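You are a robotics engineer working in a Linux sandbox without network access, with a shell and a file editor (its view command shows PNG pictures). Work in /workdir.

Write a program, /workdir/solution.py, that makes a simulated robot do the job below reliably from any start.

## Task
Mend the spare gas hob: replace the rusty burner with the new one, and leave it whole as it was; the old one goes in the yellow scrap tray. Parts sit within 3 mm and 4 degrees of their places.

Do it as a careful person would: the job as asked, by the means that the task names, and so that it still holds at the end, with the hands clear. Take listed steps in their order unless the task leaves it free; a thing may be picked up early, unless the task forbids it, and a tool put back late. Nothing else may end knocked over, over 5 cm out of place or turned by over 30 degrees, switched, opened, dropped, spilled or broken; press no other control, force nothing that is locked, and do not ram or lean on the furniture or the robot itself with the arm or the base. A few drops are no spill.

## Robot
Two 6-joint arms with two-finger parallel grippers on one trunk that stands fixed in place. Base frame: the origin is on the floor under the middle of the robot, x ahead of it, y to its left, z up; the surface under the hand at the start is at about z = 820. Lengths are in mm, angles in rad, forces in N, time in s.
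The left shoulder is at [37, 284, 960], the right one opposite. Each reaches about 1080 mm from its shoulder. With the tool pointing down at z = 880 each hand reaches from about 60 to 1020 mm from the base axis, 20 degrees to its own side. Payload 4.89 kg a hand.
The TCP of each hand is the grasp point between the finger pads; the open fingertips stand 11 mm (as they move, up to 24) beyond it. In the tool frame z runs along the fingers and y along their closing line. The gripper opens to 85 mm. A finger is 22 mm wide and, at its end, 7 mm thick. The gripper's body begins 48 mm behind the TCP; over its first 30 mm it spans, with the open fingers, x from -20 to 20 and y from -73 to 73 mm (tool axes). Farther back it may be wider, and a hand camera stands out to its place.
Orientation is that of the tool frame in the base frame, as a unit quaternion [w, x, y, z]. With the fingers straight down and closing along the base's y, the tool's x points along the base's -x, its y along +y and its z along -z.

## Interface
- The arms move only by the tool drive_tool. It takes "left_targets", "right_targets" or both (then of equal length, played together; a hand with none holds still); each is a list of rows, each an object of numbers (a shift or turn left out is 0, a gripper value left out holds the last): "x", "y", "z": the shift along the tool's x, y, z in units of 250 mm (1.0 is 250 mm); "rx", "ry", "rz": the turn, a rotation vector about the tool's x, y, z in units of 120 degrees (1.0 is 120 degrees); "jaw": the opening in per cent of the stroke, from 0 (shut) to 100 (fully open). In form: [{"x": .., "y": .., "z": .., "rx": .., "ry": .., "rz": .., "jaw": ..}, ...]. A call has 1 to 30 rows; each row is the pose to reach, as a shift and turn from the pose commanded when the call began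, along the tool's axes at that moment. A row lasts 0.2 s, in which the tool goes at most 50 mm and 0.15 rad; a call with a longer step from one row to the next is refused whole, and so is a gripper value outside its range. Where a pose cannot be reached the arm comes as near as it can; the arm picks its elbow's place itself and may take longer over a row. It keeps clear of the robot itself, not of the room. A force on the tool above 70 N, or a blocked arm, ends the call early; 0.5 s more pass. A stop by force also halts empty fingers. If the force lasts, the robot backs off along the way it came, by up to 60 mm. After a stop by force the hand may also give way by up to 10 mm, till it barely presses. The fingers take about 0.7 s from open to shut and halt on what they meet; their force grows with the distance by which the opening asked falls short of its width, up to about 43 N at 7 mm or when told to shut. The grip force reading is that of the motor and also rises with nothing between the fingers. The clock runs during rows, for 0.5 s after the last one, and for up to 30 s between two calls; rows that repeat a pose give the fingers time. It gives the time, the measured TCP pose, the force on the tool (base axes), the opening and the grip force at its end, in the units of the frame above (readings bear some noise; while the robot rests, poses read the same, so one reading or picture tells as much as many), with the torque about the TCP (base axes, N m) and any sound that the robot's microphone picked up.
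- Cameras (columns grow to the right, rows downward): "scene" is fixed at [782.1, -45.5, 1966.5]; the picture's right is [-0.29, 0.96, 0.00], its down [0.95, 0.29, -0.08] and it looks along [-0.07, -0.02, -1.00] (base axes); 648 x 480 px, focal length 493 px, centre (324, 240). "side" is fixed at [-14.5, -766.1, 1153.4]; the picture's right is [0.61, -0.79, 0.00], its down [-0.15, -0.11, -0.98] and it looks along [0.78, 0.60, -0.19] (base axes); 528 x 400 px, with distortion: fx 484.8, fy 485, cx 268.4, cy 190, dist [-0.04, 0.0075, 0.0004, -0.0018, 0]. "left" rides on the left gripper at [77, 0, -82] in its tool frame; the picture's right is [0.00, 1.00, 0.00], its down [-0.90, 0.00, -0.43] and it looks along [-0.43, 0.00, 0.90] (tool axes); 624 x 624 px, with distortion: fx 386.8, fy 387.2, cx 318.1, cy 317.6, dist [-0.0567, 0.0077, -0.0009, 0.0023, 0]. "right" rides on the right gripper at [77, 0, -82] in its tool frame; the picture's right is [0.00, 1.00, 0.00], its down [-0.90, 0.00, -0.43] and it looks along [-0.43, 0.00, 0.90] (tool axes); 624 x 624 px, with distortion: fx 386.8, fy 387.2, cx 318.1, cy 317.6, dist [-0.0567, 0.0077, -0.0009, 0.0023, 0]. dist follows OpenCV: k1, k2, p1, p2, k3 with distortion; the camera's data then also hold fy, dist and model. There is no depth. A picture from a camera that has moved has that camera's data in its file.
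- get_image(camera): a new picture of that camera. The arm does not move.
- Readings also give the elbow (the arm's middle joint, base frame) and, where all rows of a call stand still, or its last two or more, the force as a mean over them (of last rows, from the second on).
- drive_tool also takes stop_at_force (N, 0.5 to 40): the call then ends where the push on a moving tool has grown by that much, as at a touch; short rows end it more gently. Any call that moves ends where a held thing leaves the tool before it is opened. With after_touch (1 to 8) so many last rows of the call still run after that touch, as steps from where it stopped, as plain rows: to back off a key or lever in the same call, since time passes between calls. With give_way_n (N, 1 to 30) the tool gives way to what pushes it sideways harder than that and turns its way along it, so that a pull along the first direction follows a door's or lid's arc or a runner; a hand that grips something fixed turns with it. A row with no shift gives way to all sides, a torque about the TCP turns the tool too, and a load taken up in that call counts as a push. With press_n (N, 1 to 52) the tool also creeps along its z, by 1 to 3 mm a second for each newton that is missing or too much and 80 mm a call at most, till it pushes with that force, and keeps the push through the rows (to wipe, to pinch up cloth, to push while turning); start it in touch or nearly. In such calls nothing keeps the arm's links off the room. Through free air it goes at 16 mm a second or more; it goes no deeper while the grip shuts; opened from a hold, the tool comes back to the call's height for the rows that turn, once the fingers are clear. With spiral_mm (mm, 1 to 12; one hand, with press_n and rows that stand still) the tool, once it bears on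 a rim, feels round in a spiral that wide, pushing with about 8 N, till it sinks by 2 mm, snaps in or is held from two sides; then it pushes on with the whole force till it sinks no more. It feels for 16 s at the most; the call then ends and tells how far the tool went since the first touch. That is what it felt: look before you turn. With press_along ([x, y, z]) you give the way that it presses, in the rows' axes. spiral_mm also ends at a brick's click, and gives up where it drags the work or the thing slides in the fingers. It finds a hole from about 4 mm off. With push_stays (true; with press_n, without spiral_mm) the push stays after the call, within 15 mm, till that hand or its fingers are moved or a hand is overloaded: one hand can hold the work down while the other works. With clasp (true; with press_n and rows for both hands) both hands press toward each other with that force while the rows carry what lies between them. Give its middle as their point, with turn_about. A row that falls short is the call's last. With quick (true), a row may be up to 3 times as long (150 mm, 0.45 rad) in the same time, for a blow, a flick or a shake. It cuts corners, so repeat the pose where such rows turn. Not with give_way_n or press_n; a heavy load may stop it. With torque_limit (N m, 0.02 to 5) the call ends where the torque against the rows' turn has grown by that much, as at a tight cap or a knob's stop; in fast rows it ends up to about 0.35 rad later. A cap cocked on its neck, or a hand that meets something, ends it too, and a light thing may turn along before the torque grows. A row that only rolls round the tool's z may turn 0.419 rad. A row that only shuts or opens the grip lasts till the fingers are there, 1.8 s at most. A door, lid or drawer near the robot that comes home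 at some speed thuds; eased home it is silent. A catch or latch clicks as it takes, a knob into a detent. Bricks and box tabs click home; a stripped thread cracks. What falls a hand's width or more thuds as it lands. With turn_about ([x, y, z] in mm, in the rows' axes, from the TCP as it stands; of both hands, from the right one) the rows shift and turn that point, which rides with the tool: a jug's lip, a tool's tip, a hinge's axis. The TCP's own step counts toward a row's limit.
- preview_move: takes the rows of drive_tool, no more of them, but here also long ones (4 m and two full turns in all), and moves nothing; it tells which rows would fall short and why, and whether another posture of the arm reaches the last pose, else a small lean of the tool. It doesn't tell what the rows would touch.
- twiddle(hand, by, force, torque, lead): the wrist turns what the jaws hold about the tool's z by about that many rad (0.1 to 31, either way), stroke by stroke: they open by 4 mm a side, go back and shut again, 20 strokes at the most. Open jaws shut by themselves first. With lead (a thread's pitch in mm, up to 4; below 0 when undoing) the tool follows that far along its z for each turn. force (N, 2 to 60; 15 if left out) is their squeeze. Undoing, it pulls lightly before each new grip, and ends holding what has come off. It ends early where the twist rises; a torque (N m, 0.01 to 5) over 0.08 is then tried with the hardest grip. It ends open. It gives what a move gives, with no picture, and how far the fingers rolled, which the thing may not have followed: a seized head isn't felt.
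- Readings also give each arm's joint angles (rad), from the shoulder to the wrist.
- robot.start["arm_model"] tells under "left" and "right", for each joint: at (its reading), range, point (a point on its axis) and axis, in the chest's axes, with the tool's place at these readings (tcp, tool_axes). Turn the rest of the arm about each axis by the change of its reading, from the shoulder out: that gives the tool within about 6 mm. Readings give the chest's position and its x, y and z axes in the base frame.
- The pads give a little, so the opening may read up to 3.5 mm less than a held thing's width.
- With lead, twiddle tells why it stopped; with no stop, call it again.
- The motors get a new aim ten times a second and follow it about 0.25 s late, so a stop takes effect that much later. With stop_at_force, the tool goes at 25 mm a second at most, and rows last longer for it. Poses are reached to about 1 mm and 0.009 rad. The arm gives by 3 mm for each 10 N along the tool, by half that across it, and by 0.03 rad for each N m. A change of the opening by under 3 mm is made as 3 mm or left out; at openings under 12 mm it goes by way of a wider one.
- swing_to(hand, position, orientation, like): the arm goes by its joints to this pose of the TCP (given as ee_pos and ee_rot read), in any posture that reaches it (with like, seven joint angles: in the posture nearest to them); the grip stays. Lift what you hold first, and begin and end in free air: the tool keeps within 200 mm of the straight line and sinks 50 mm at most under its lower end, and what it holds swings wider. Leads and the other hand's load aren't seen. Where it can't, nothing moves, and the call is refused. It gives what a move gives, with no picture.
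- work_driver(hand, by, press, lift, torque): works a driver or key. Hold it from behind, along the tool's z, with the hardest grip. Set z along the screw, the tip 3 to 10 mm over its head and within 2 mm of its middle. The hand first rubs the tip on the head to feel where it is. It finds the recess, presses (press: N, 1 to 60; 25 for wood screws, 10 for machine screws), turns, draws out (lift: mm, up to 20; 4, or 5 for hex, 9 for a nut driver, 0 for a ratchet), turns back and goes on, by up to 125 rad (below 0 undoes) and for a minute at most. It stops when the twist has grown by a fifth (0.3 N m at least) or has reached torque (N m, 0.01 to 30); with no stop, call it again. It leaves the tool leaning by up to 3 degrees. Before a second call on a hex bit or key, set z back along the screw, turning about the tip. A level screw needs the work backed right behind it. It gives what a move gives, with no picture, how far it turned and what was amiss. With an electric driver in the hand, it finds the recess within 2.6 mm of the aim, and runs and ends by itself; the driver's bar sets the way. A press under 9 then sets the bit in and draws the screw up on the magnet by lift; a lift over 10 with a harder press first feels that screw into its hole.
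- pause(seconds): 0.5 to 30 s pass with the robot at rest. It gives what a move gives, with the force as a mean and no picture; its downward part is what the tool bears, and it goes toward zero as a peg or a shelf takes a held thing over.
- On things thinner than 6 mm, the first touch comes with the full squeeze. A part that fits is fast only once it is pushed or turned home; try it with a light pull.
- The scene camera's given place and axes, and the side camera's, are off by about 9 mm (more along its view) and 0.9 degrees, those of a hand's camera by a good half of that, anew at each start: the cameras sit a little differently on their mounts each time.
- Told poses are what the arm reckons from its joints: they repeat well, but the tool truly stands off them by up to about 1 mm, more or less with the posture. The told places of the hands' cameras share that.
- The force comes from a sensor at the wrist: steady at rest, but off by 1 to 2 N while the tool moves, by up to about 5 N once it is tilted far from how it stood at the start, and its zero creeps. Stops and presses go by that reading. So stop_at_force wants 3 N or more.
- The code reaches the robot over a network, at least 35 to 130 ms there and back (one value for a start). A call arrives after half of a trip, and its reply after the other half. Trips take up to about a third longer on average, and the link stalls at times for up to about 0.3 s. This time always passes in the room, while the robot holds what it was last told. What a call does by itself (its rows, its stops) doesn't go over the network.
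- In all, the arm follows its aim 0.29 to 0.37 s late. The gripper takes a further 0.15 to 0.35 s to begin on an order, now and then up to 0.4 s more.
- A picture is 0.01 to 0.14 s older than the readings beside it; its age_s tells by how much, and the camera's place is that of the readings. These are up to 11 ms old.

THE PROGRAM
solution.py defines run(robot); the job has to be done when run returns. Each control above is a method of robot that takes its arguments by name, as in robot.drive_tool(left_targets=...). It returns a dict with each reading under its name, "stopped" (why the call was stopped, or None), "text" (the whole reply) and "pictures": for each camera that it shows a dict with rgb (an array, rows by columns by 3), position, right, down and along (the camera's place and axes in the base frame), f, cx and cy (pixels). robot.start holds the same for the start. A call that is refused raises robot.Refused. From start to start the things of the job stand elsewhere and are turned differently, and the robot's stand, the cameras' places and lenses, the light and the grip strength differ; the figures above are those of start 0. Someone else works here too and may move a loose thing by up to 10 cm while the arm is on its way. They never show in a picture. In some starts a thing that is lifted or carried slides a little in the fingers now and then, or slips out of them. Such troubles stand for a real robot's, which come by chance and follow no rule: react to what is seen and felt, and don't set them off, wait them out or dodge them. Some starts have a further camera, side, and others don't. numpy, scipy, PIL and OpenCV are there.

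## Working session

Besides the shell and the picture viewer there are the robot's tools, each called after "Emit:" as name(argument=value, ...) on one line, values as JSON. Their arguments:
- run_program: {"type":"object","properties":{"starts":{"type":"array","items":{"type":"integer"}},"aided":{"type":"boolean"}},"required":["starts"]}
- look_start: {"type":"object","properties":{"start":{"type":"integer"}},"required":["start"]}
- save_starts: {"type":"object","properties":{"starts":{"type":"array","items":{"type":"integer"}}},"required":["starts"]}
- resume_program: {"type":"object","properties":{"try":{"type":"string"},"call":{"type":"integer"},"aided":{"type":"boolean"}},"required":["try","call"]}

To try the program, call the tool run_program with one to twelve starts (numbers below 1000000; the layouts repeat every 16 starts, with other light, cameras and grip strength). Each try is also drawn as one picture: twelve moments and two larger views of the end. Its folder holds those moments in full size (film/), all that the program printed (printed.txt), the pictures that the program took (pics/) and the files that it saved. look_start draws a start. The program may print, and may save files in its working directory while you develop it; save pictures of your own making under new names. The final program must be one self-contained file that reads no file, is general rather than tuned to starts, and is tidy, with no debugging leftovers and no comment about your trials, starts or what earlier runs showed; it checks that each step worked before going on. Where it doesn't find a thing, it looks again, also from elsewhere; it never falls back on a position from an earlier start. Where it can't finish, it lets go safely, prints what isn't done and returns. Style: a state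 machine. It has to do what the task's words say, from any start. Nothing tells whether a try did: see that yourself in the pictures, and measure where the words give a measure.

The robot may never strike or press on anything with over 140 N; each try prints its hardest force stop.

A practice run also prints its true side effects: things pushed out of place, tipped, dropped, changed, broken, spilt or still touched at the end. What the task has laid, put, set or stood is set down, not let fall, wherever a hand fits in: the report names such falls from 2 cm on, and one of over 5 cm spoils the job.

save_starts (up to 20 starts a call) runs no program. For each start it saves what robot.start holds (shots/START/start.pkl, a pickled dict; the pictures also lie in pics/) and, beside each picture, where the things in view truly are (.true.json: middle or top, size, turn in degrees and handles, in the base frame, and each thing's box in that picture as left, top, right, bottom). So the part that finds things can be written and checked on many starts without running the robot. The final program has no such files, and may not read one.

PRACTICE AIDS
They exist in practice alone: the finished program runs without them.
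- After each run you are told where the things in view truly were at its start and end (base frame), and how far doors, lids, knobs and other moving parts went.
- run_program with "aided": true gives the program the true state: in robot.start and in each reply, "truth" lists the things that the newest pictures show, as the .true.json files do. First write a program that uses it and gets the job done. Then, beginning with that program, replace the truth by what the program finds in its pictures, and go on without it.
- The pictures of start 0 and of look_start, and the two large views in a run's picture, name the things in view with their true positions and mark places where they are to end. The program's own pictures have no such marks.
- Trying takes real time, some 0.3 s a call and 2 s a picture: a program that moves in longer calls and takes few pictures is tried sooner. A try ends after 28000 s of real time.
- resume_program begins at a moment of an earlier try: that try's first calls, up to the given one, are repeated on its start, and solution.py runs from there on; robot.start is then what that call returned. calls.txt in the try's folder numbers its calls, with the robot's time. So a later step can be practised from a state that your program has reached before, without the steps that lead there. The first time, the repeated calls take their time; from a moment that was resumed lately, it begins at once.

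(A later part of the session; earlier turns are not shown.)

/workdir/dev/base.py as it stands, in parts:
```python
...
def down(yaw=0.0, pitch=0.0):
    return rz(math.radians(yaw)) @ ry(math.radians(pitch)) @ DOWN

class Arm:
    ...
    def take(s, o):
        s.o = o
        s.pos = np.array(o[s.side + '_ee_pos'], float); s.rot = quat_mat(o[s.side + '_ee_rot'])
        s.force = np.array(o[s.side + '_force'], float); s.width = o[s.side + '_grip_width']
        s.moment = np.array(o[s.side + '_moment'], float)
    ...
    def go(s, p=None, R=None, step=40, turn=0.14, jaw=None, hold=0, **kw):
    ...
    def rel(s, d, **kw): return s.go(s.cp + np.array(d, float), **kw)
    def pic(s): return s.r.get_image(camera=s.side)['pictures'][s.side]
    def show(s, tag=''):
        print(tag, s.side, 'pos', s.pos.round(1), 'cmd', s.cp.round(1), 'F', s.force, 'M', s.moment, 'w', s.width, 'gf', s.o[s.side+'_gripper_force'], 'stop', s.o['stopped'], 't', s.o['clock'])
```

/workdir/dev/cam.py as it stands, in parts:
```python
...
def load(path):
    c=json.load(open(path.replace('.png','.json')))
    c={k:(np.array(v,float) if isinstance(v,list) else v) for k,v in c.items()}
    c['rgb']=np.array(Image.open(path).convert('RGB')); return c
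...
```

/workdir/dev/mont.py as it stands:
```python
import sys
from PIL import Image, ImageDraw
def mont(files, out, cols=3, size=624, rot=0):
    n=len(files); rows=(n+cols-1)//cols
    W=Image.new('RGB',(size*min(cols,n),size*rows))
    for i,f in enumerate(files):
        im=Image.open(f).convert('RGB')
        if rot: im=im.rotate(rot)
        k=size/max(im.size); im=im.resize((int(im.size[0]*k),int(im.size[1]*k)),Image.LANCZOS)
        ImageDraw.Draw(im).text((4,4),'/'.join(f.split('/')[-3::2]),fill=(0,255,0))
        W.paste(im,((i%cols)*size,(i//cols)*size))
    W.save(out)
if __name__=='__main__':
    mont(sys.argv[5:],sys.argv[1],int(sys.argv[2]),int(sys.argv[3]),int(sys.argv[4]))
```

View /tmp/a.png

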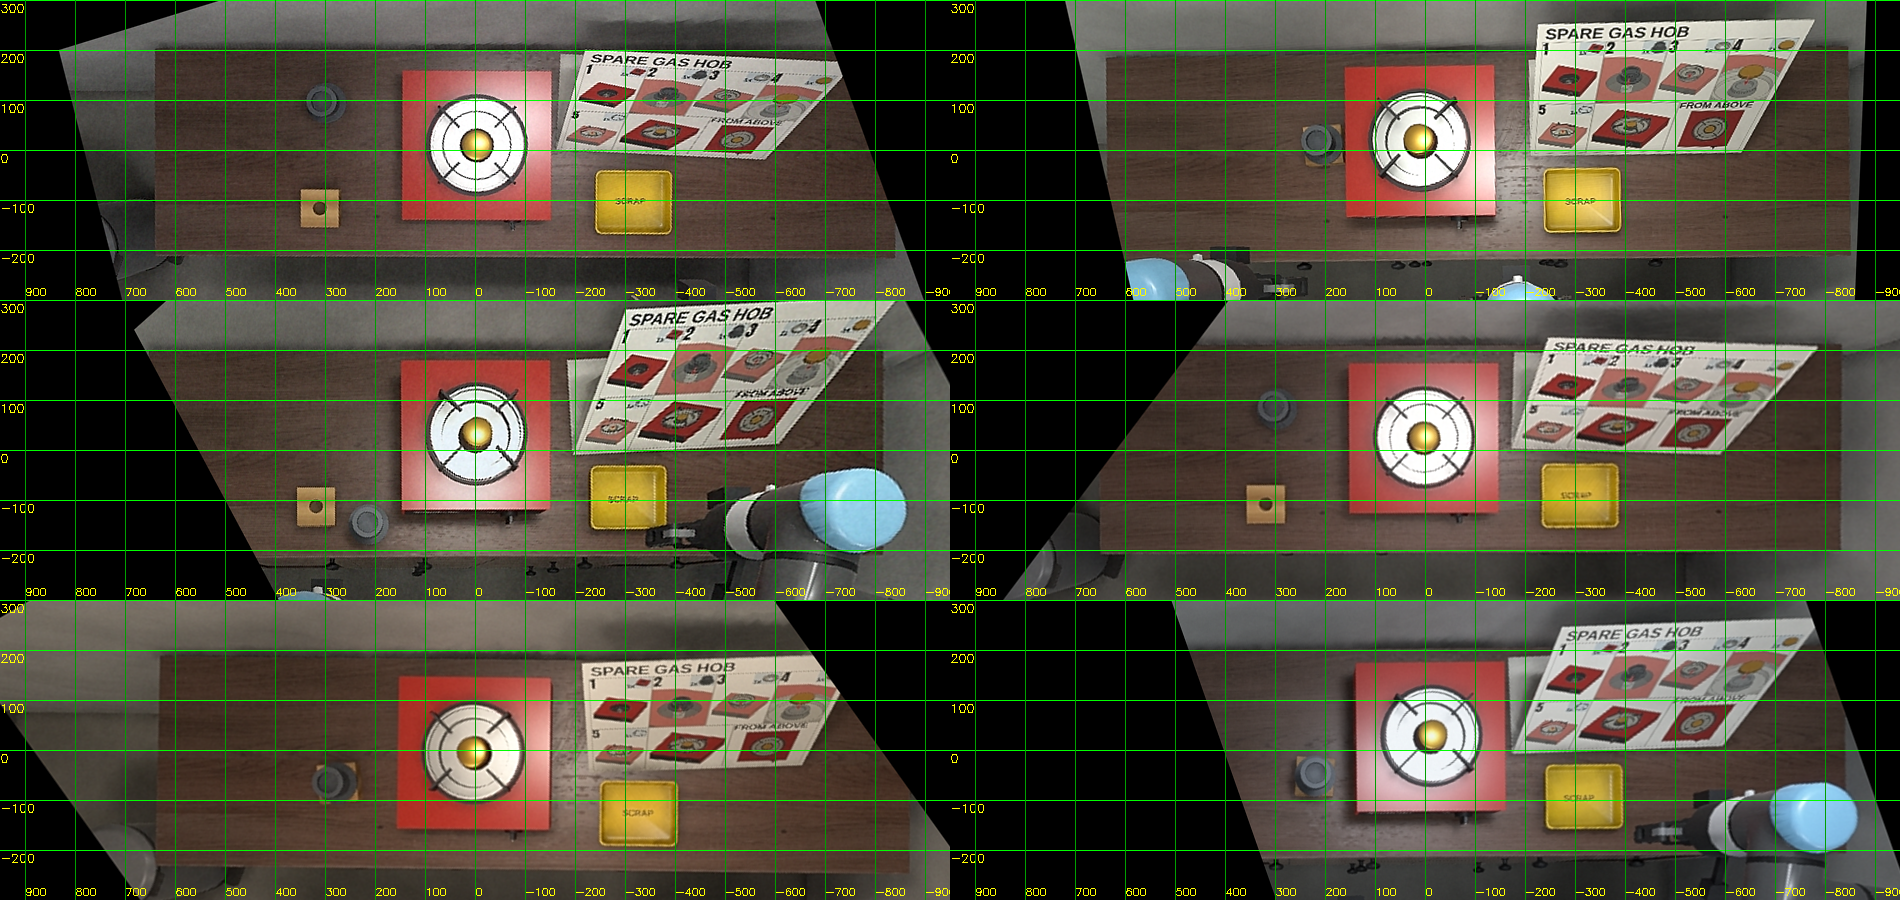

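```bash
cd /workdir; cat >> dev/base.py <<'EOF'

def stretch(side, p, R):
    base = np.array([60.0, 420.0 if side == 'left' else -420.0, 960.0])
    W = np.array(p) - 242.1 * R[:, 2] - base
    d = math.hypot(W[0], W[1]); s = 1 if side == 'right' else -1
    a = math.atan2(W[1], W[0]) - s * math.asin(134.0 / d)
    u = np.array([math.cos(a), math.sin(a), 0]); n = np.array([-u[1], u[0], 0])
    ax = np.cross(R[:, 2], n); ax /= np.linalg.norm(ax)
    if ax @ u < 0: ax = -ax
    Q = W - 100 * ax
    return math.hypot(Q @ u, Q[2])
def lean(yaw, tilt, toward):
    t = math.radians(toward)
    return Rot.from_rotvec(math.radians(tilt) * np.array([math.sin(t), -math.cos(t), 0])).as_matrix() @ down(yaw)
def view(arm, target, dist, yaw, pitch=0, **kw):
    R = down(yaw, -pitch)
    p = np.array(target, float) - R @ (np.array([77, 0, -82]) + dist * np.array([-0.43, 0, 0.903]))
    s = stretch(arm.side, p, R)
    if s > 812: print('too far', p.round(), yaw, pitch, s); return None
    arm.go(p, R, **kw); return arm.pic()
def truth(o): return {t['name']: t for t in o.get('truth', [])}
def tshow(robot, *names):
    T = truth(robot.get_image(camera='scene'))
    for n, t in T.items():
        if not names or any(k in n for k in names): print('   T', n, t.get('centre'), t.get('yaw'), t.get('tilt'), t.get('foot_top_z'))
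    return T
EOF
cat dev/base.py > solution.py; cat >> solution.py <<'EOF'

def run(robot):
    L, R = Arm(robot, 'left'), Arm(robot, 'right')
    H = np.array([801, -50, 895.0])
    R.go([600, -200, 1100], down(20, 0))
    for dist, yaw, pitch in [(300, 25, 0), (220, 25, 0), (220, -20, 0), (220, 70, 0), (220, 115, 0), (220, 160, 0), (220, 100, 0), (220, 0, 0), (220,-70,0), (220, 0, 0), (240, 0, 20), (240, 45, 20), (190, 45, 0)]:
        view(R, H, dist, yaw, pitch); R.show(str((dist, yaw, pitch)))
    # touch the hob top with several openings
    R.go([685, -50, 960], down(90))
    for w in [85, 70, 56, 30, 10, 0]:
        R.go([675, -50, 935], jaw=w, hold=4); R.pic()
        R.go([675, -50, 895], step=2, stop_at_force=4); R.show('touch %d' % w)
        o = robot.pause(seconds=0.5); R.take(o); R.show('   pause')
        R.rel([0, 0, 10])
    R.go([675, -50, 1000], jaw=85)
    tshow(robot)
EOF
```

```text
(no output)
```

Emit:
run_program(starts=[0], aided=true)

```text
start 0: the program ran to its end; ended at 72 s after 60 calls; force stops 0; side effects: none; picture: runs/003_start0/film.png
truly, at the start (base frame, mm): new burner middle [885.0, 248.0, 848.0], turned 116.0 degrees; drip bowl middle [801.0, -50.0, 895.0], turned -90.0 degrees; flame cap middle [801.0, -50.0, 911.0], turned -90.0 degrees; pan support middle [801.0, -50.0, 915.0], turned -90.0 degrees; rusty burner middle [801.0, -50.0, 880.0], turned -90.0 degrees; yellow scrap tray top [691.0, -360.0, 824.0], turned -90.0 degrees; wooden block middle [676.0, 260.0, 832.0], turned -90.0 degrees; scrap tray middle [691.0, -360.0, 835.0], turned -90.0 degrees; spare hob knob middle [652.0, -120.0, 860.0], turned to 0.0 degrees (shut 0.0, open 90.0); gas hob leaflet middle [882.0, -424.0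, 953.0], turned -92.0 degrees
truly, at the end (base frame, mm): new burner middle [885.0, 248.0, 848.0], turned 116.0 degrees; drip bowl middle [801.0, -50.0, 895.0], turned -90.0 degrees; flame cap middle [801.0, -50.0, 911.0], turned -90.0 degrees; pan support middle [801.0, -50.0, 915.0], turned -90.0 degrees; rusty burner middle [801.0, -50.0, 880.0], turned -90.0 degrees; yellow scrap tray top [691.0, -360.0, 824.0], turned -90.0 degrees; spare hob knob middle [652.0, -120.0, 860.0], turned to 0.0 degrees (shut 0.0, open 90.0); spare gas hob middle [801.0, -50.0, 857.0], turned -90.0 degrees; wooden block middle [676.0, 260.0, 832.0], turned -90.0 degrees; scrap tray middle [691.0, -360.0, 835.0], turned -90.0 degrees; top left dish cupboard drawer middle [721.0, 35.0, 647.0], slid to 0.0 (shut 0.0, open 308.0); gas hob leaflet middle [882.0, -424.0, 953.0], turned -92.0 degrees
truly, parts that move: spare hob knob turns from 0 (shut) to 90 (open) degrees: 0 at the start, 0 to 0 on the way, 0 at the end; top left dish cupboard drawer slides from 0 (shut) to 308 (open) mm: 0 at the start, 0 to 0 on the way, 0 at the end; top right dish cupboard drawer slides from 0 (shut) to 308 (open) mm: 0 at the start, 0 to 0 on the way, 0 at the end
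24.2] F [-0.1 -0.1  0.7] M [0.05 0.02 0.02] w 70.4 gf 0.3 stop None t 43.9
touch 56 right pos [675.3 -50.5 923.7] cmd [675.3 -50.5 923.7] F [-0.1  0.2  0.9] M [-0.03 -0.04  0.  ] w 56.3 gf 0.1 stop stopped in row 8 (right hand): the force on the tool changed by as much as was asked; the commanded pose now lies on the row's line, as far along as the tool got t 49.2
   pause right pos [675.3 -50.5 923.7] cmd [675.3 -50.5 923.7] F [0.  0.1 0.5] M [ 0.   -0.03  0.01] w 56.3 gf 0.7 stop None t 50.3
touch 30 right pos [674.3 -49.9 918.7] cmd [674.3 -49.9 918.7] F [-0.2 -0.1  0.3] M [0.02 0.   0.02] w 30.4 gf 0.1 stop stopped in row 11 (right hand): the force on the tool changed by as much as was asked; the commanded pose now lies on the row's line, as far along as the tool got t 55.7
   pause right pos [674.3 -49.9 918.7] cmd [674.3 -49.9 918.7] F [0.3 0.2 0.1] M [-0.01  0.05  0.01] w 30.4 gf 0.0 stop None t 56.7
touch 10 right pos [675.4 -50.3 919.7] cmd [675.4 -50.3 919.7] F [ 0.  -0.1  0.6] M [0.03 0.05 0.01] w 10.4 gf 0.1 stop stopped in row 10 (right hand): the force on the tool changed by as much as was asked; the commanded pose now lies on the row's line, as far along as the tool got t 62.0
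   pause right pos [675.4 -50.3 919.8] cmd [675.4 -50.3 919.7] F [0.1 0.  0.3] M [0.01 0.02 0.01] w 10.4 gf 0.1 stop None t 63.0
touch 0 right pos [675.3 -49.4 919.1] cmd [675.3 -49.4 919.1] F [0.1 0.3 0.7] M [-0.01  0.01  0.02] w 0.0 gf 32.3 stop stopped in row 11 (right hand): the force on the tool changed by as much as was asked; the commanded pose now lies on the row's line, as far along as the tool got t 68.5
   pause right pos [675.2 -49.4 919.2] cmd [675.3 -49.4 919.1] F [ 0.  -0.1  0.1] M [ 0.04 -0.01  0.02] w 0.0 gf 31.6 stop None t 69.6
   T new burner [885.0, 248.0, 848.0] 116.0 0 [820.0, 877.0]
   T drip bowl [801.0, -50.0, 895.0] -90.0 0 [883.0, 908.0]
   T flame cap [801.0, -50.0, 911.0] -90.0 0 [903.0, 920.0]
   T pan support [801.0, -50.0, 915.0] -90.0 0 [895.0, 936.0]
   T rusty burner [801.0, -50.0, 880.0] -90.0 0 [852.0, 909.0]
   T yellow scrap tray None -90.0 None None
   T spare hob knob [652.0, -120.0, 860.0] None None None
   T spare gas hob [801.0, -50.0, 857.0] -90.0 0 [820.0, 895.0]
   T wooden block [676.0, 260.0, 832.0] -90.0 0 [820.0, 844.0]
   T scrap tray [691.0, -360.0, 835.0] -90.0 0 [820.0, 850.0]
   T top left dish cupboard drawer [721.0, 35.0, 647.0] None None None
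   T gas hob leaflet [882.0, -424.0, 953.0] -92.0 0 [820.0, 1085.0]
```

```bash
cd /workdir; grep -v "^   T" runs/003_start0/printed.txt | cut -c1-150; python3 dev/mont.py /tmp/a.png 4 480 180 $(ls runs/003_start0/pics/*right.png | tail -n +2 | head -16)
```

```text
(300, 25, 0) right pos [ 753.9  -71.9 1084.3] cmd [ 753.9  -72.  1083.9] F [-0.2 -0.1 -0.3] M [ 0.03 -0.02 -0.02] w 85.1 gf 0.1 stop None t 3.7
(220, 25, 0) right pos [ 785.3  -57.2 1012.2] cmd [ 785.   -57.4 1011.7] F [-0.2  0.2  0. ] M [-0.03 -0.04  0.02] w 85.1 gf 0.1 stop None t 5.1
(220, -20, 0) right pos [ 784.4  -43.6 1011.5] cmd [ 784.5  -44.  1011.7] F [ 0.2 -0.3 -0.4] M [0.05 0.02 0.01] w 85.1 gf 0.0 stop None t 7.1
(220, 70, 0) right pos [ 796.   -66.9 1012.2] cmd [ 795.   -66.5 1011.7] F [-0.5  0.3  0. ] M [-0.03 -0.06  0.  ] w 85.1 gf 0.0 stop None t 10.3
(220, 115, 0) right pos [ 808.5  -66.1 1011.6] cmd [ 808.4  -66.  1011.7] F [ 0.   0.1 -0.5] M [-0.01  0.    0.01] w 85.1 gf 0.0 stop None t 12.2
(220, 160, 0) right pos [ 818.3  -56.  1012.3] cmd [ 817.5  -56.  1011.7] F [ 0.3 -0.3 -0.3] M [ 0.03  0.03 -0.01] w 85.1 gf 0.1 stop None t 14.2
(220, 100, 0) right pos [ 804.6  -67.3 1012. ] cmd [ 804.1  -67.3 1011.7] F [ 0.4  0.2 -0.4] M [-0.03  0.07  0.01] w 85.1 gf 0.0 stop None t 16.7
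(220, 0, 0) right pos [ 783.8  -50.3 1011.5] cmd [ 783.4  -50.  1011.7] F [ 0.4  0.1 -0.3] M [0.   0.06 0.  ] w 85.1 gf 0.1 stop None t 20.1
(220, -70, 0) right pos [ 795.3  -34.  1011.7] cmd [ 795.   -33.5 1011.7] F [-0.4 -0.5 -0.6] M [ 0.08 -0.06  0.  ] w 85.1 gf 0.1 stop None t 22.7
(220, 0, 0) right pos [ 783.6  -50.1 1012. ] cmd [ 783.4  -50.  1011.7] F [ 0.   0.  -0.1] M [0.01 0.01 0.01] w 85.1 gf 0.0 stop None t 25.2
(240, 0, 20) right pos [ 731.2  -49.5 1013.1] cmd [ 730.3  -50.  1012.6] F [ 0.2 -0.1 -0.4] M [0.03 0.03 0.03] w 85.1 gf 0.1 stop None t 26.6
(240, 45, 20) right pos [ 751.3  -99.7 1013.1] cmd [ 751.  -100.  1012.6] F [-0.4  0.  -0.5] M [-0.01 -0.05 -0.03] w 85.1 gf 0.1 stop None t 28.6
(190, 45, 0) right pos [798.1 -53.1 985.4] cmd [797.7 -53.3 984.6] F [-0.4 -0.3  0.1] M [ 0.06 -0.04  0.  ] w 85.1 gf 0.1 stop None t 30.0
touch 85 right pos [675.4 -49.7 918.7] cmd [675.4 -49.7 918.7] F [-0.5 -0.3  1.3] M [ 0.03 -0.01  0.01] w 85.1 gf 0.1 stop stopped in row 12 (right ha
   pause right pos [675.4 -49.7 918.7] cmd [675.4 -49.7 918.7] F [0.2 0.  0.1] M [-0.01  0.01  0.  ] w 85.1 gf 0.5 stop None t 37.9
touch 70 right pos [675.1 -49.8 924.2] cmd [675.1 -49.8 924.2] F [ 0.2 -0.4  0.6] M [0.05 0.02 0.01] w 70.4 gf 0.4 stop stopped in row 8 (right hand):
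   pause right pos [675.1 -49.8 924.3] cmd [675.1 -49.8 924.2] F [-0.1 -0.1  0.7] M [0.05 0.02 0.02] w 70.4 gf 0.3 stop None t 43.9
touch 56 right pos [675.3 -50.5 923.7] cmd [675.3 -50.5 923.7] F [-0.1  0.2  0.9] M [-0.03 -0.04  0.  ] w 56.3 gf 0.1 stop stopped in row 8 (right han
   pause right pos [675.3 -50.5 923.7] cmd [675.3 -50.5 923.7] F [0.  0.1 0.5] M [ 0.   -0.03  0.01] w 56.3 gf 0.7 stop None t 50.3
touch 30 right pos [674.3 -49.9 918.7] cmd [674.3 -49.9 918.7] F [-0.2 -0.1  0.3] M [0.02 0.   0.02] w 30.4 gf 0.1 stop stopped in row 11 (right hand)
   pause right pos [674.3 -49.9 918.7] cmd [674.3 -49.9 918.7] F [0.3 0.2 0.1] M [-0.01  0.05  0.01] w 30.4 gf 0.0 stop None t 56.7
touch 10 right pos [675.4 -50.3 919.7] cmd [675.4 -50.3 919.7] F [ 0.  -0.1  0.6] M [0.03 0.05 0.01] w 10.4 gf 0.1 stop stopped in row 10 (right hand)
   pause right pos [675.4 -50.3 919.8] cmd [675.4 -50.3 919.7] F [0.1 0.  0.3] M [0.01 0.02 0.01] w 10.4 gf 0.1 stop None t 63.0
touch 0 right pos [675.3 -49.4 919.1] cmd [675.3 -49.4 919.1] F [0.1 0.3 0.7] M [-0.01  0.01  0.02] w 0.0 gf 32.3 stop stopped in row 11 (right hand):
   pause right pos [675.2 -49.4 919.2] cmd [675.3 -49.4 919.1] F [ 0.  -0.1  0.1] M [ 0.04 -0.01  0.02] w 0.0 gf 31.6 stop None t 69.6
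```

View /tmp/a.png

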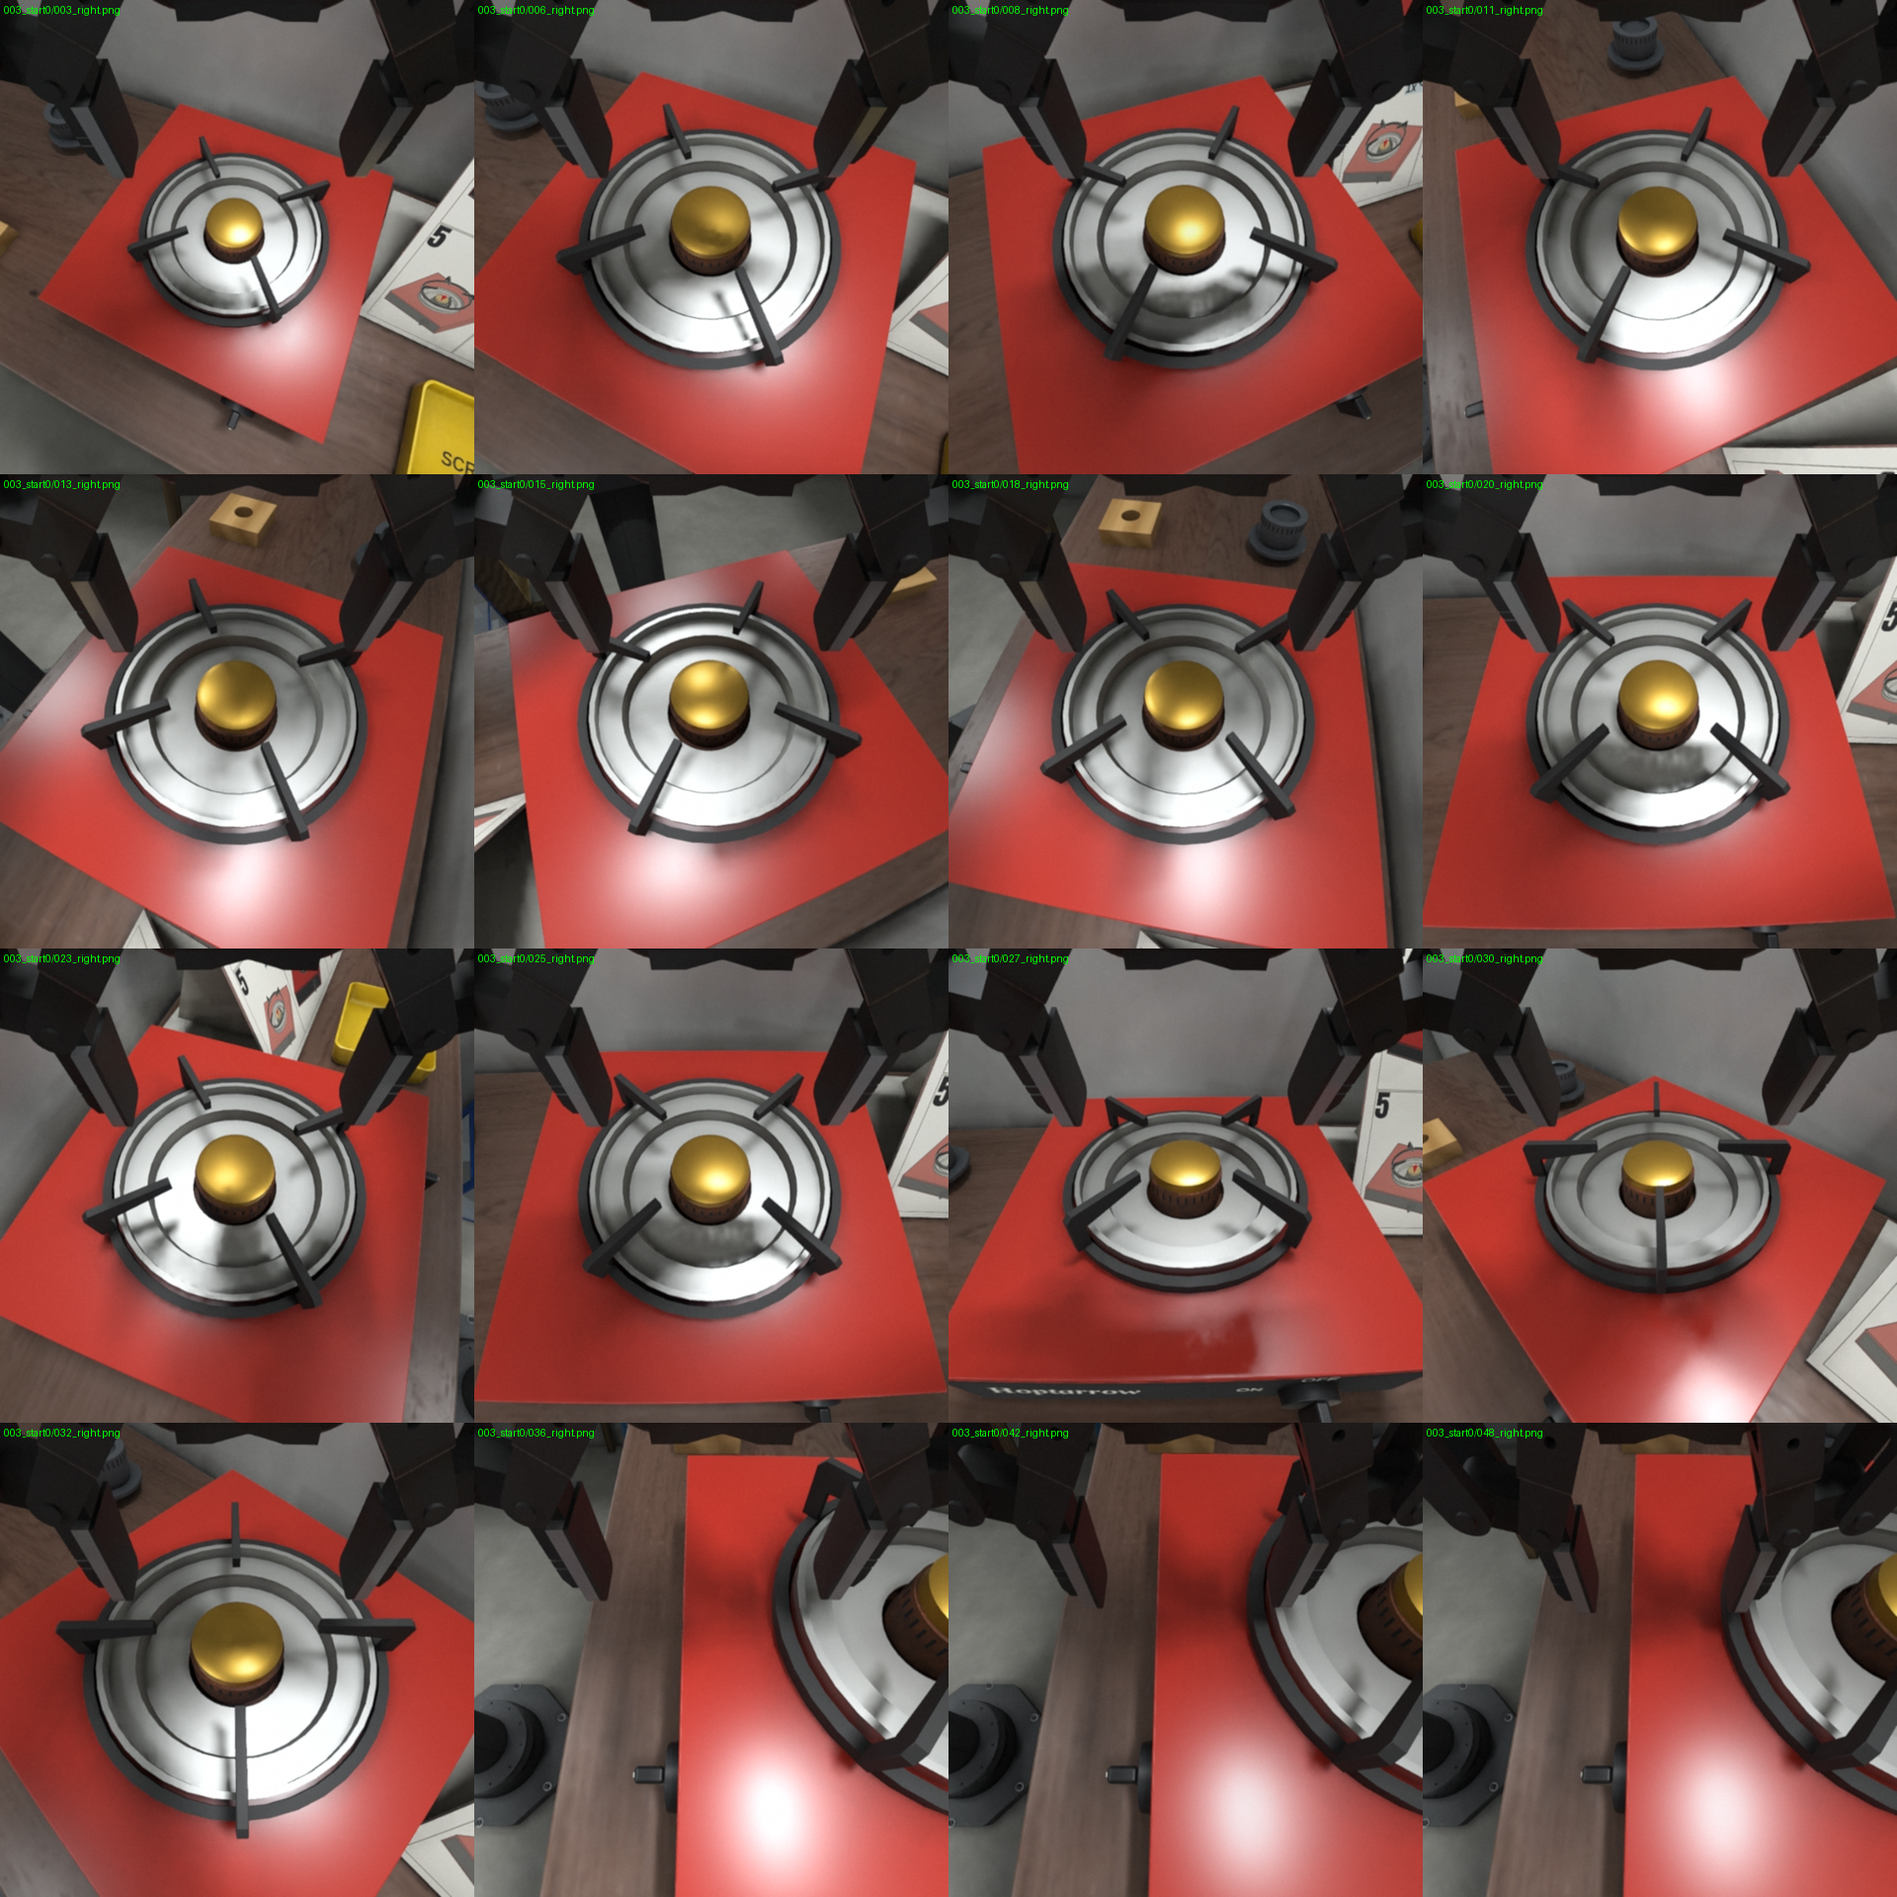

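```bash
cd /workdir; cat >> dev/base.py <<'EOF'
def tip(w): return 10.7 + math.sqrt(57.15**2 - (w / 2 - 4.9)**2) - 43.04
def pol(r, a): return np.array([r * math.cos(math.radians(a)), r * math.sin(math.radians(a)), 0])
def Z(p, z): return np.array([p[0], p[1], z], float)
def settle(A, robot, tag=''):
    A.take(robot.pause(seconds=0.6)); A.show(tag)
EOF
cat dev/base.py > solution.py; cat >> solution.py <<'EOF'

def run(robot):
    L, R = Arm(robot, 'left'), Arm(robot, 'right')
    H = np.array([801, -50, 895.0])
    R.go([600, -200, 1100], down(20, 0))
    g = H + pol(60, -135)
    R.go(Z(g, 990), down(45), jaw=30); R.pic()
    R.go(Z(g, 937), step=15); R.pic(); settle(R, robot, 'pre')
    R.go(jaw=0, hold=2); R.show('grip'); R.pic()
    R.rel([0, 0, 40], step=8); settle(R, robot, 'lifted'); R.pic(); tshow(robot, 'pan', 'bowl')
    P = H + [-120, -720, 0] + pol(60, -135)
    R.go([P[0] - 10, g[1], 977]); R.go([P[0] - 10, P[1], 977]); R.go(Z(P, 875)); R.pic(); tshow(robot, 'pan')
    R.go(Z(P, 855), step=2, stop_at_force=4); settle(R, robot, 'down')
    R.go(jaw=30, hold=2); R.pic(); R.rel([0, 0, 60]); R.pic(); tshow(robot, 'pan')
    R.go(Z(P, 1020), jaw=85)
    S = H + [-120, -720, -75]
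    for dist, yaw, pitch in [(240, 45, 0), (240, 0, 0), (240, -45, 0)]:
        view(R, S, dist, yaw, pitch)
    R.go([650, -300, 1050], down(0))
    for dist, yaw, pitch in [(220, 0, 0), (220, 80, 0), (240, 45, 20)]:
        view(R, H, dist, yaw, pitch)
    # cap
    R.go(Z(H, 980), down(25), jaw=75); R.pic()
    R.go(Z(H, 910.5 + tip(54)), step=10); R.pic()
    R.go(jaw=0, hold=2); R.show('cap grip'); R.pic()
    R.rel([0, 0, 20], step=8); settle(R, robot, 'lifted'); R.pic(); tshow(robot, 'cap', 'rusty')
    C = H + [-103, -103, 0]
    R.go(Z(C, 950)); R.pic()
    R.go(Z(C, 915), step=2, stop_at_force=4); settle(R, robot, 'down')
    R.go(jaw=75, hold=2); R.pic(); R.rel([0, 0, 50]); R.pic(); tshow(robot, 'cap')
    R.go(jaw=85)
    for dist, yaw, pitch in [(220, 0, 0), (220, 80, 0), (240, 45, 20)]:
        view(R, H, dist, yaw, pitch)
EOF
```

```text
(no output)
```

Emit:
run_program(starts=[0], aided=true)

```text
start 0: the program ran to its end; ended at 68 s after 64 calls; force stops 0; side effects: none; picture: runs/004_start0/film.png
truly, at the start (base frame, mm): new burner middle [885.0, 248.0, 848.0], turned 116.0 degrees; drip bowl middle [801.0, -50.0, 895.0], turned -90.0 degrees; flame cap middle [801.0, -50.0, 911.0], turned -90.0 degrees; pan support middle [801.0, -50.0, 915.0], turned -90.0 degrees; rusty burner middle [801.0, -50.0, 880.0], turned -90.0 degrees; yellow scrap tray top [691.0, -360.0, 824.0], turned -90.0 degrees; wooden block middle [676.0, 260.0, 832.0], turned -90.0 degrees; scrap tray middle [691.0, -360.0, 835.0], turned -90.0 degrees; spare hob knob middle [652.0, -120.0, 860.0], turned to 0.0 degrees (shut 0.0, open 90.0); gas hob leaflet middle [882.0, -424.0, 953.0], turned -92.0 degrees
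truly, at the end (base frame, mm): new burner middle [885.0, 248.0, 848.0], turned 116.0 degrees; drip bowl middle [771.0, -83.0, 904.0], turned -100.0 degrees; flame cap middle [736.0, -119.0, 905.0], turned -36.0 degrees; pan support middle [680.0, -772.0, 840.0], turned -90.0 degrees; rusty burner middle [775.0, -79.0, 898.0], turned -48.0 degrees; yellow scrap tray top [691.0, -360.0, 824.0], turned -90.0 degrees; spare gas hob middle [770.0, -85.0, 857.0], turned -89.0 degrees; spare hob knob middle [623.0, -158.0, 860.0], turned to 0.0 degrees (shut 0.0, open 90.0); scrap tray middle [691.0, -360.0, 835.0], turned -90.0 degrees; wooden block middle [676.0, 260.0, 832.0], turned -90.0 degrees; gas hob leaflet middle [881.0, -436.0, 953.0], turned -91.0 degrees; top left dish cupboard drawer middle [721.0, 35.0, 647.0], slid to 0.0 (shut 0.0, open 308.0); top right dish cupboard drawer middle [721.0, -335.0, 647.0], slid to 0.0 (shut 0.0, open 308.0)
truly, parts that move: spare hob knob turns from 0 (shut) to 90 (open) degrees: 0 at the start, 0 to 0 on the way, 0 at the end; top left dish cupboard drawer slides from 0 (shut) to 308 (open) mm: 0 at the start, 0 to 0 on the way, 0 at the end; top right dish cupboard drawer slides from 0 (shut) to 308 (open) mm: 0 at the start, 0 to 0 on the way, 0 at the end
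pre right pos [758.9 -92.5 936.9] cmd [758.6 -92.4 937. ] F [0.1 0.3 0. ] M [-0.04  0.02  0.02] w 30.1 gf 0.1 stop None t 6.5
grip right pos [758.9 -92.4 936.9] cmd [758.6 -92.4 937. ] F [0.7 0.7 0.4] M [-0.17  0.06  0.04] w 4.8 gf 39.9 stop None t 8.4
lifted right pos [758.7 -92.9 977.1] cmd [758.6 -92.4 977. ] F [-0.3 -0.2 -4.3] M [-0.11  0.12  0.  ] w 4.8 gf 39.5 stop None t 11.4
   T drip bowl [801.0, -50.0, 895.0] -90.0 0 [883.0, 908.0]
   T pan support [801.0, -51.0, 955.0] -90.0 0 [934.0, 977.0]
   T pan support [681.0, -770.0, 850.0] -90.0 3 [823.0, 878.0]
down right pos [ 639.  -812.8  872.5] cmd [ 638.7 -813.   872.1] F [ 0.2  0.7 -1.8] M [ 0.   -0.13  0.  ] w 4.8 gf 41.1 stop None t 21.4
   T pan support [680.0, -772.0, 840.0] -90.0 0 [820.0, 861.0]
cap grip right pos [802.3 -49.2 921.3] cmd [801.  -50.  930.9] F [0.  0.2 0.3] M [-0.05  0.    0.01] w 57.6 gf 42.5 stop None t 47.4
lifted right pos [802.6 -49.3 940.4] cmd [801.  -50.  950.9] F [ 0.3  0.  -5.7] M [ 0.    0.03 -0.01] w 57.6 gf 42.6 stop None t 50.0
   T flame cap [801.0, -50.0, 931.0] -90.0 0 [922.0, 939.0]
   T rusty burner [801.0, -50.0, 900.0] -90.0 0 [871.0, 928.0]
down right pos [ 698.1 -152.8  919.3] cmd [ 698.2 -152.8  919.2] F [ 0.5 -0.1  0.1] M [0.04 0.06 0.01] w 0.0 gf 27.2 stop None t 56.8
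   T flame cap [736.0, -119.0, 905.0] -36.0 164 [888.0, 922.0]
```

```bash
cd /workdir; ls runs/004_start0/pics/*right.png | wc -l; python3 dev/mont.py /tmp/a.png 4 480 180 $(ls runs/004_start0/pics/*right.png | tail -n +2 | head -24); python3 - <<'EOF'
import json,glob
for f in sorted(glob.glob('/workdir/runs/004_start0/pics/*right.json')):
    c=json.load(open(f)); print(f[-14:],c['position'],c['along'])
EOF
```

```text
24
000_right.json [500.8, -312.0, 1272.1] [0.43, -0.0008, -0.9028]
003_right.json [705.1, -146.8, 1071.7] [0.3036, 0.3025, -0.9035]
006_right.json [705.0, -146.8, 1018.2] [0.305, 0.303, -0.9029]
009_right.json [704.8, -146.9, 1018.3] [0.3058, 0.3037, -0.9024]
013_right.json [705.2, -147.1, 1058.9] [0.3014, 0.2993, -0.9053]
019_right.json [585.0, -867.0, 956.2] [0.3044, 0.3039, -0.9027]
024_right.json [585.2, -867.4, 954.0] [0.3037, 0.3029, -0.9034]
027_right.json [585.6, -866.4, 1013.2] [0.3041, 0.3025, -0.9033]
031_right.json [610.7, -840.5, 1037.3] [0.2942, 0.2905, -0.9105]
034_right.json [580.0, -767.8, 1036.5] [0.4208, -0.0124, -0.907]
036_right.json [610.8, -694.8, 1035.7] [0.2938, -0.3146, -0.9027]
040_right.json [710.1, -46.8, 1083.9] [0.4211, -0.0115, -0.9069]
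043_right.json [788.0, -140.7, 1084.3] [0.0662, 0.4144, -0.9077]
045_right.json [683.0, -168.8, 1055.3] [0.4992, 0.4974, -0.7095]
047_right.json [734.3, -79.9, 1053.2] [0.3813, 0.1661, -0.9094]
050_right.json [733.9, -80.1, 1003.3] [0.3814, 0.167, -0.9092]
052_right.json [733.9, -80.3, 1003.6] [0.3817, 0.1668, -0.9091]
055_right.json [734.1, -80.7, 1023.0] [0.3813, 0.1676, -0.9091]
058_right.json [631.0, -183.8, 1024.9] [0.3815, 0.173, -0.9081]
063_right.json [629.5, -184.8, 1001.1] [0.3815, 0.1727, -0.9081]
065_right.json [629.5, -184.9, 1051.1] [0.3824, 0.1729, -0.9077]
069_right.json [707.8, -50.0, 1092.3] [0.4249, -0.0024, -0.9052]
072_right.json [785.6, -143.2, 1092.8] [0.0695, 0.4242, -0.9029]
074_right.json [680.2, -171.0, 1062.6] [0.5037, 0.5041, -0.7015]
```

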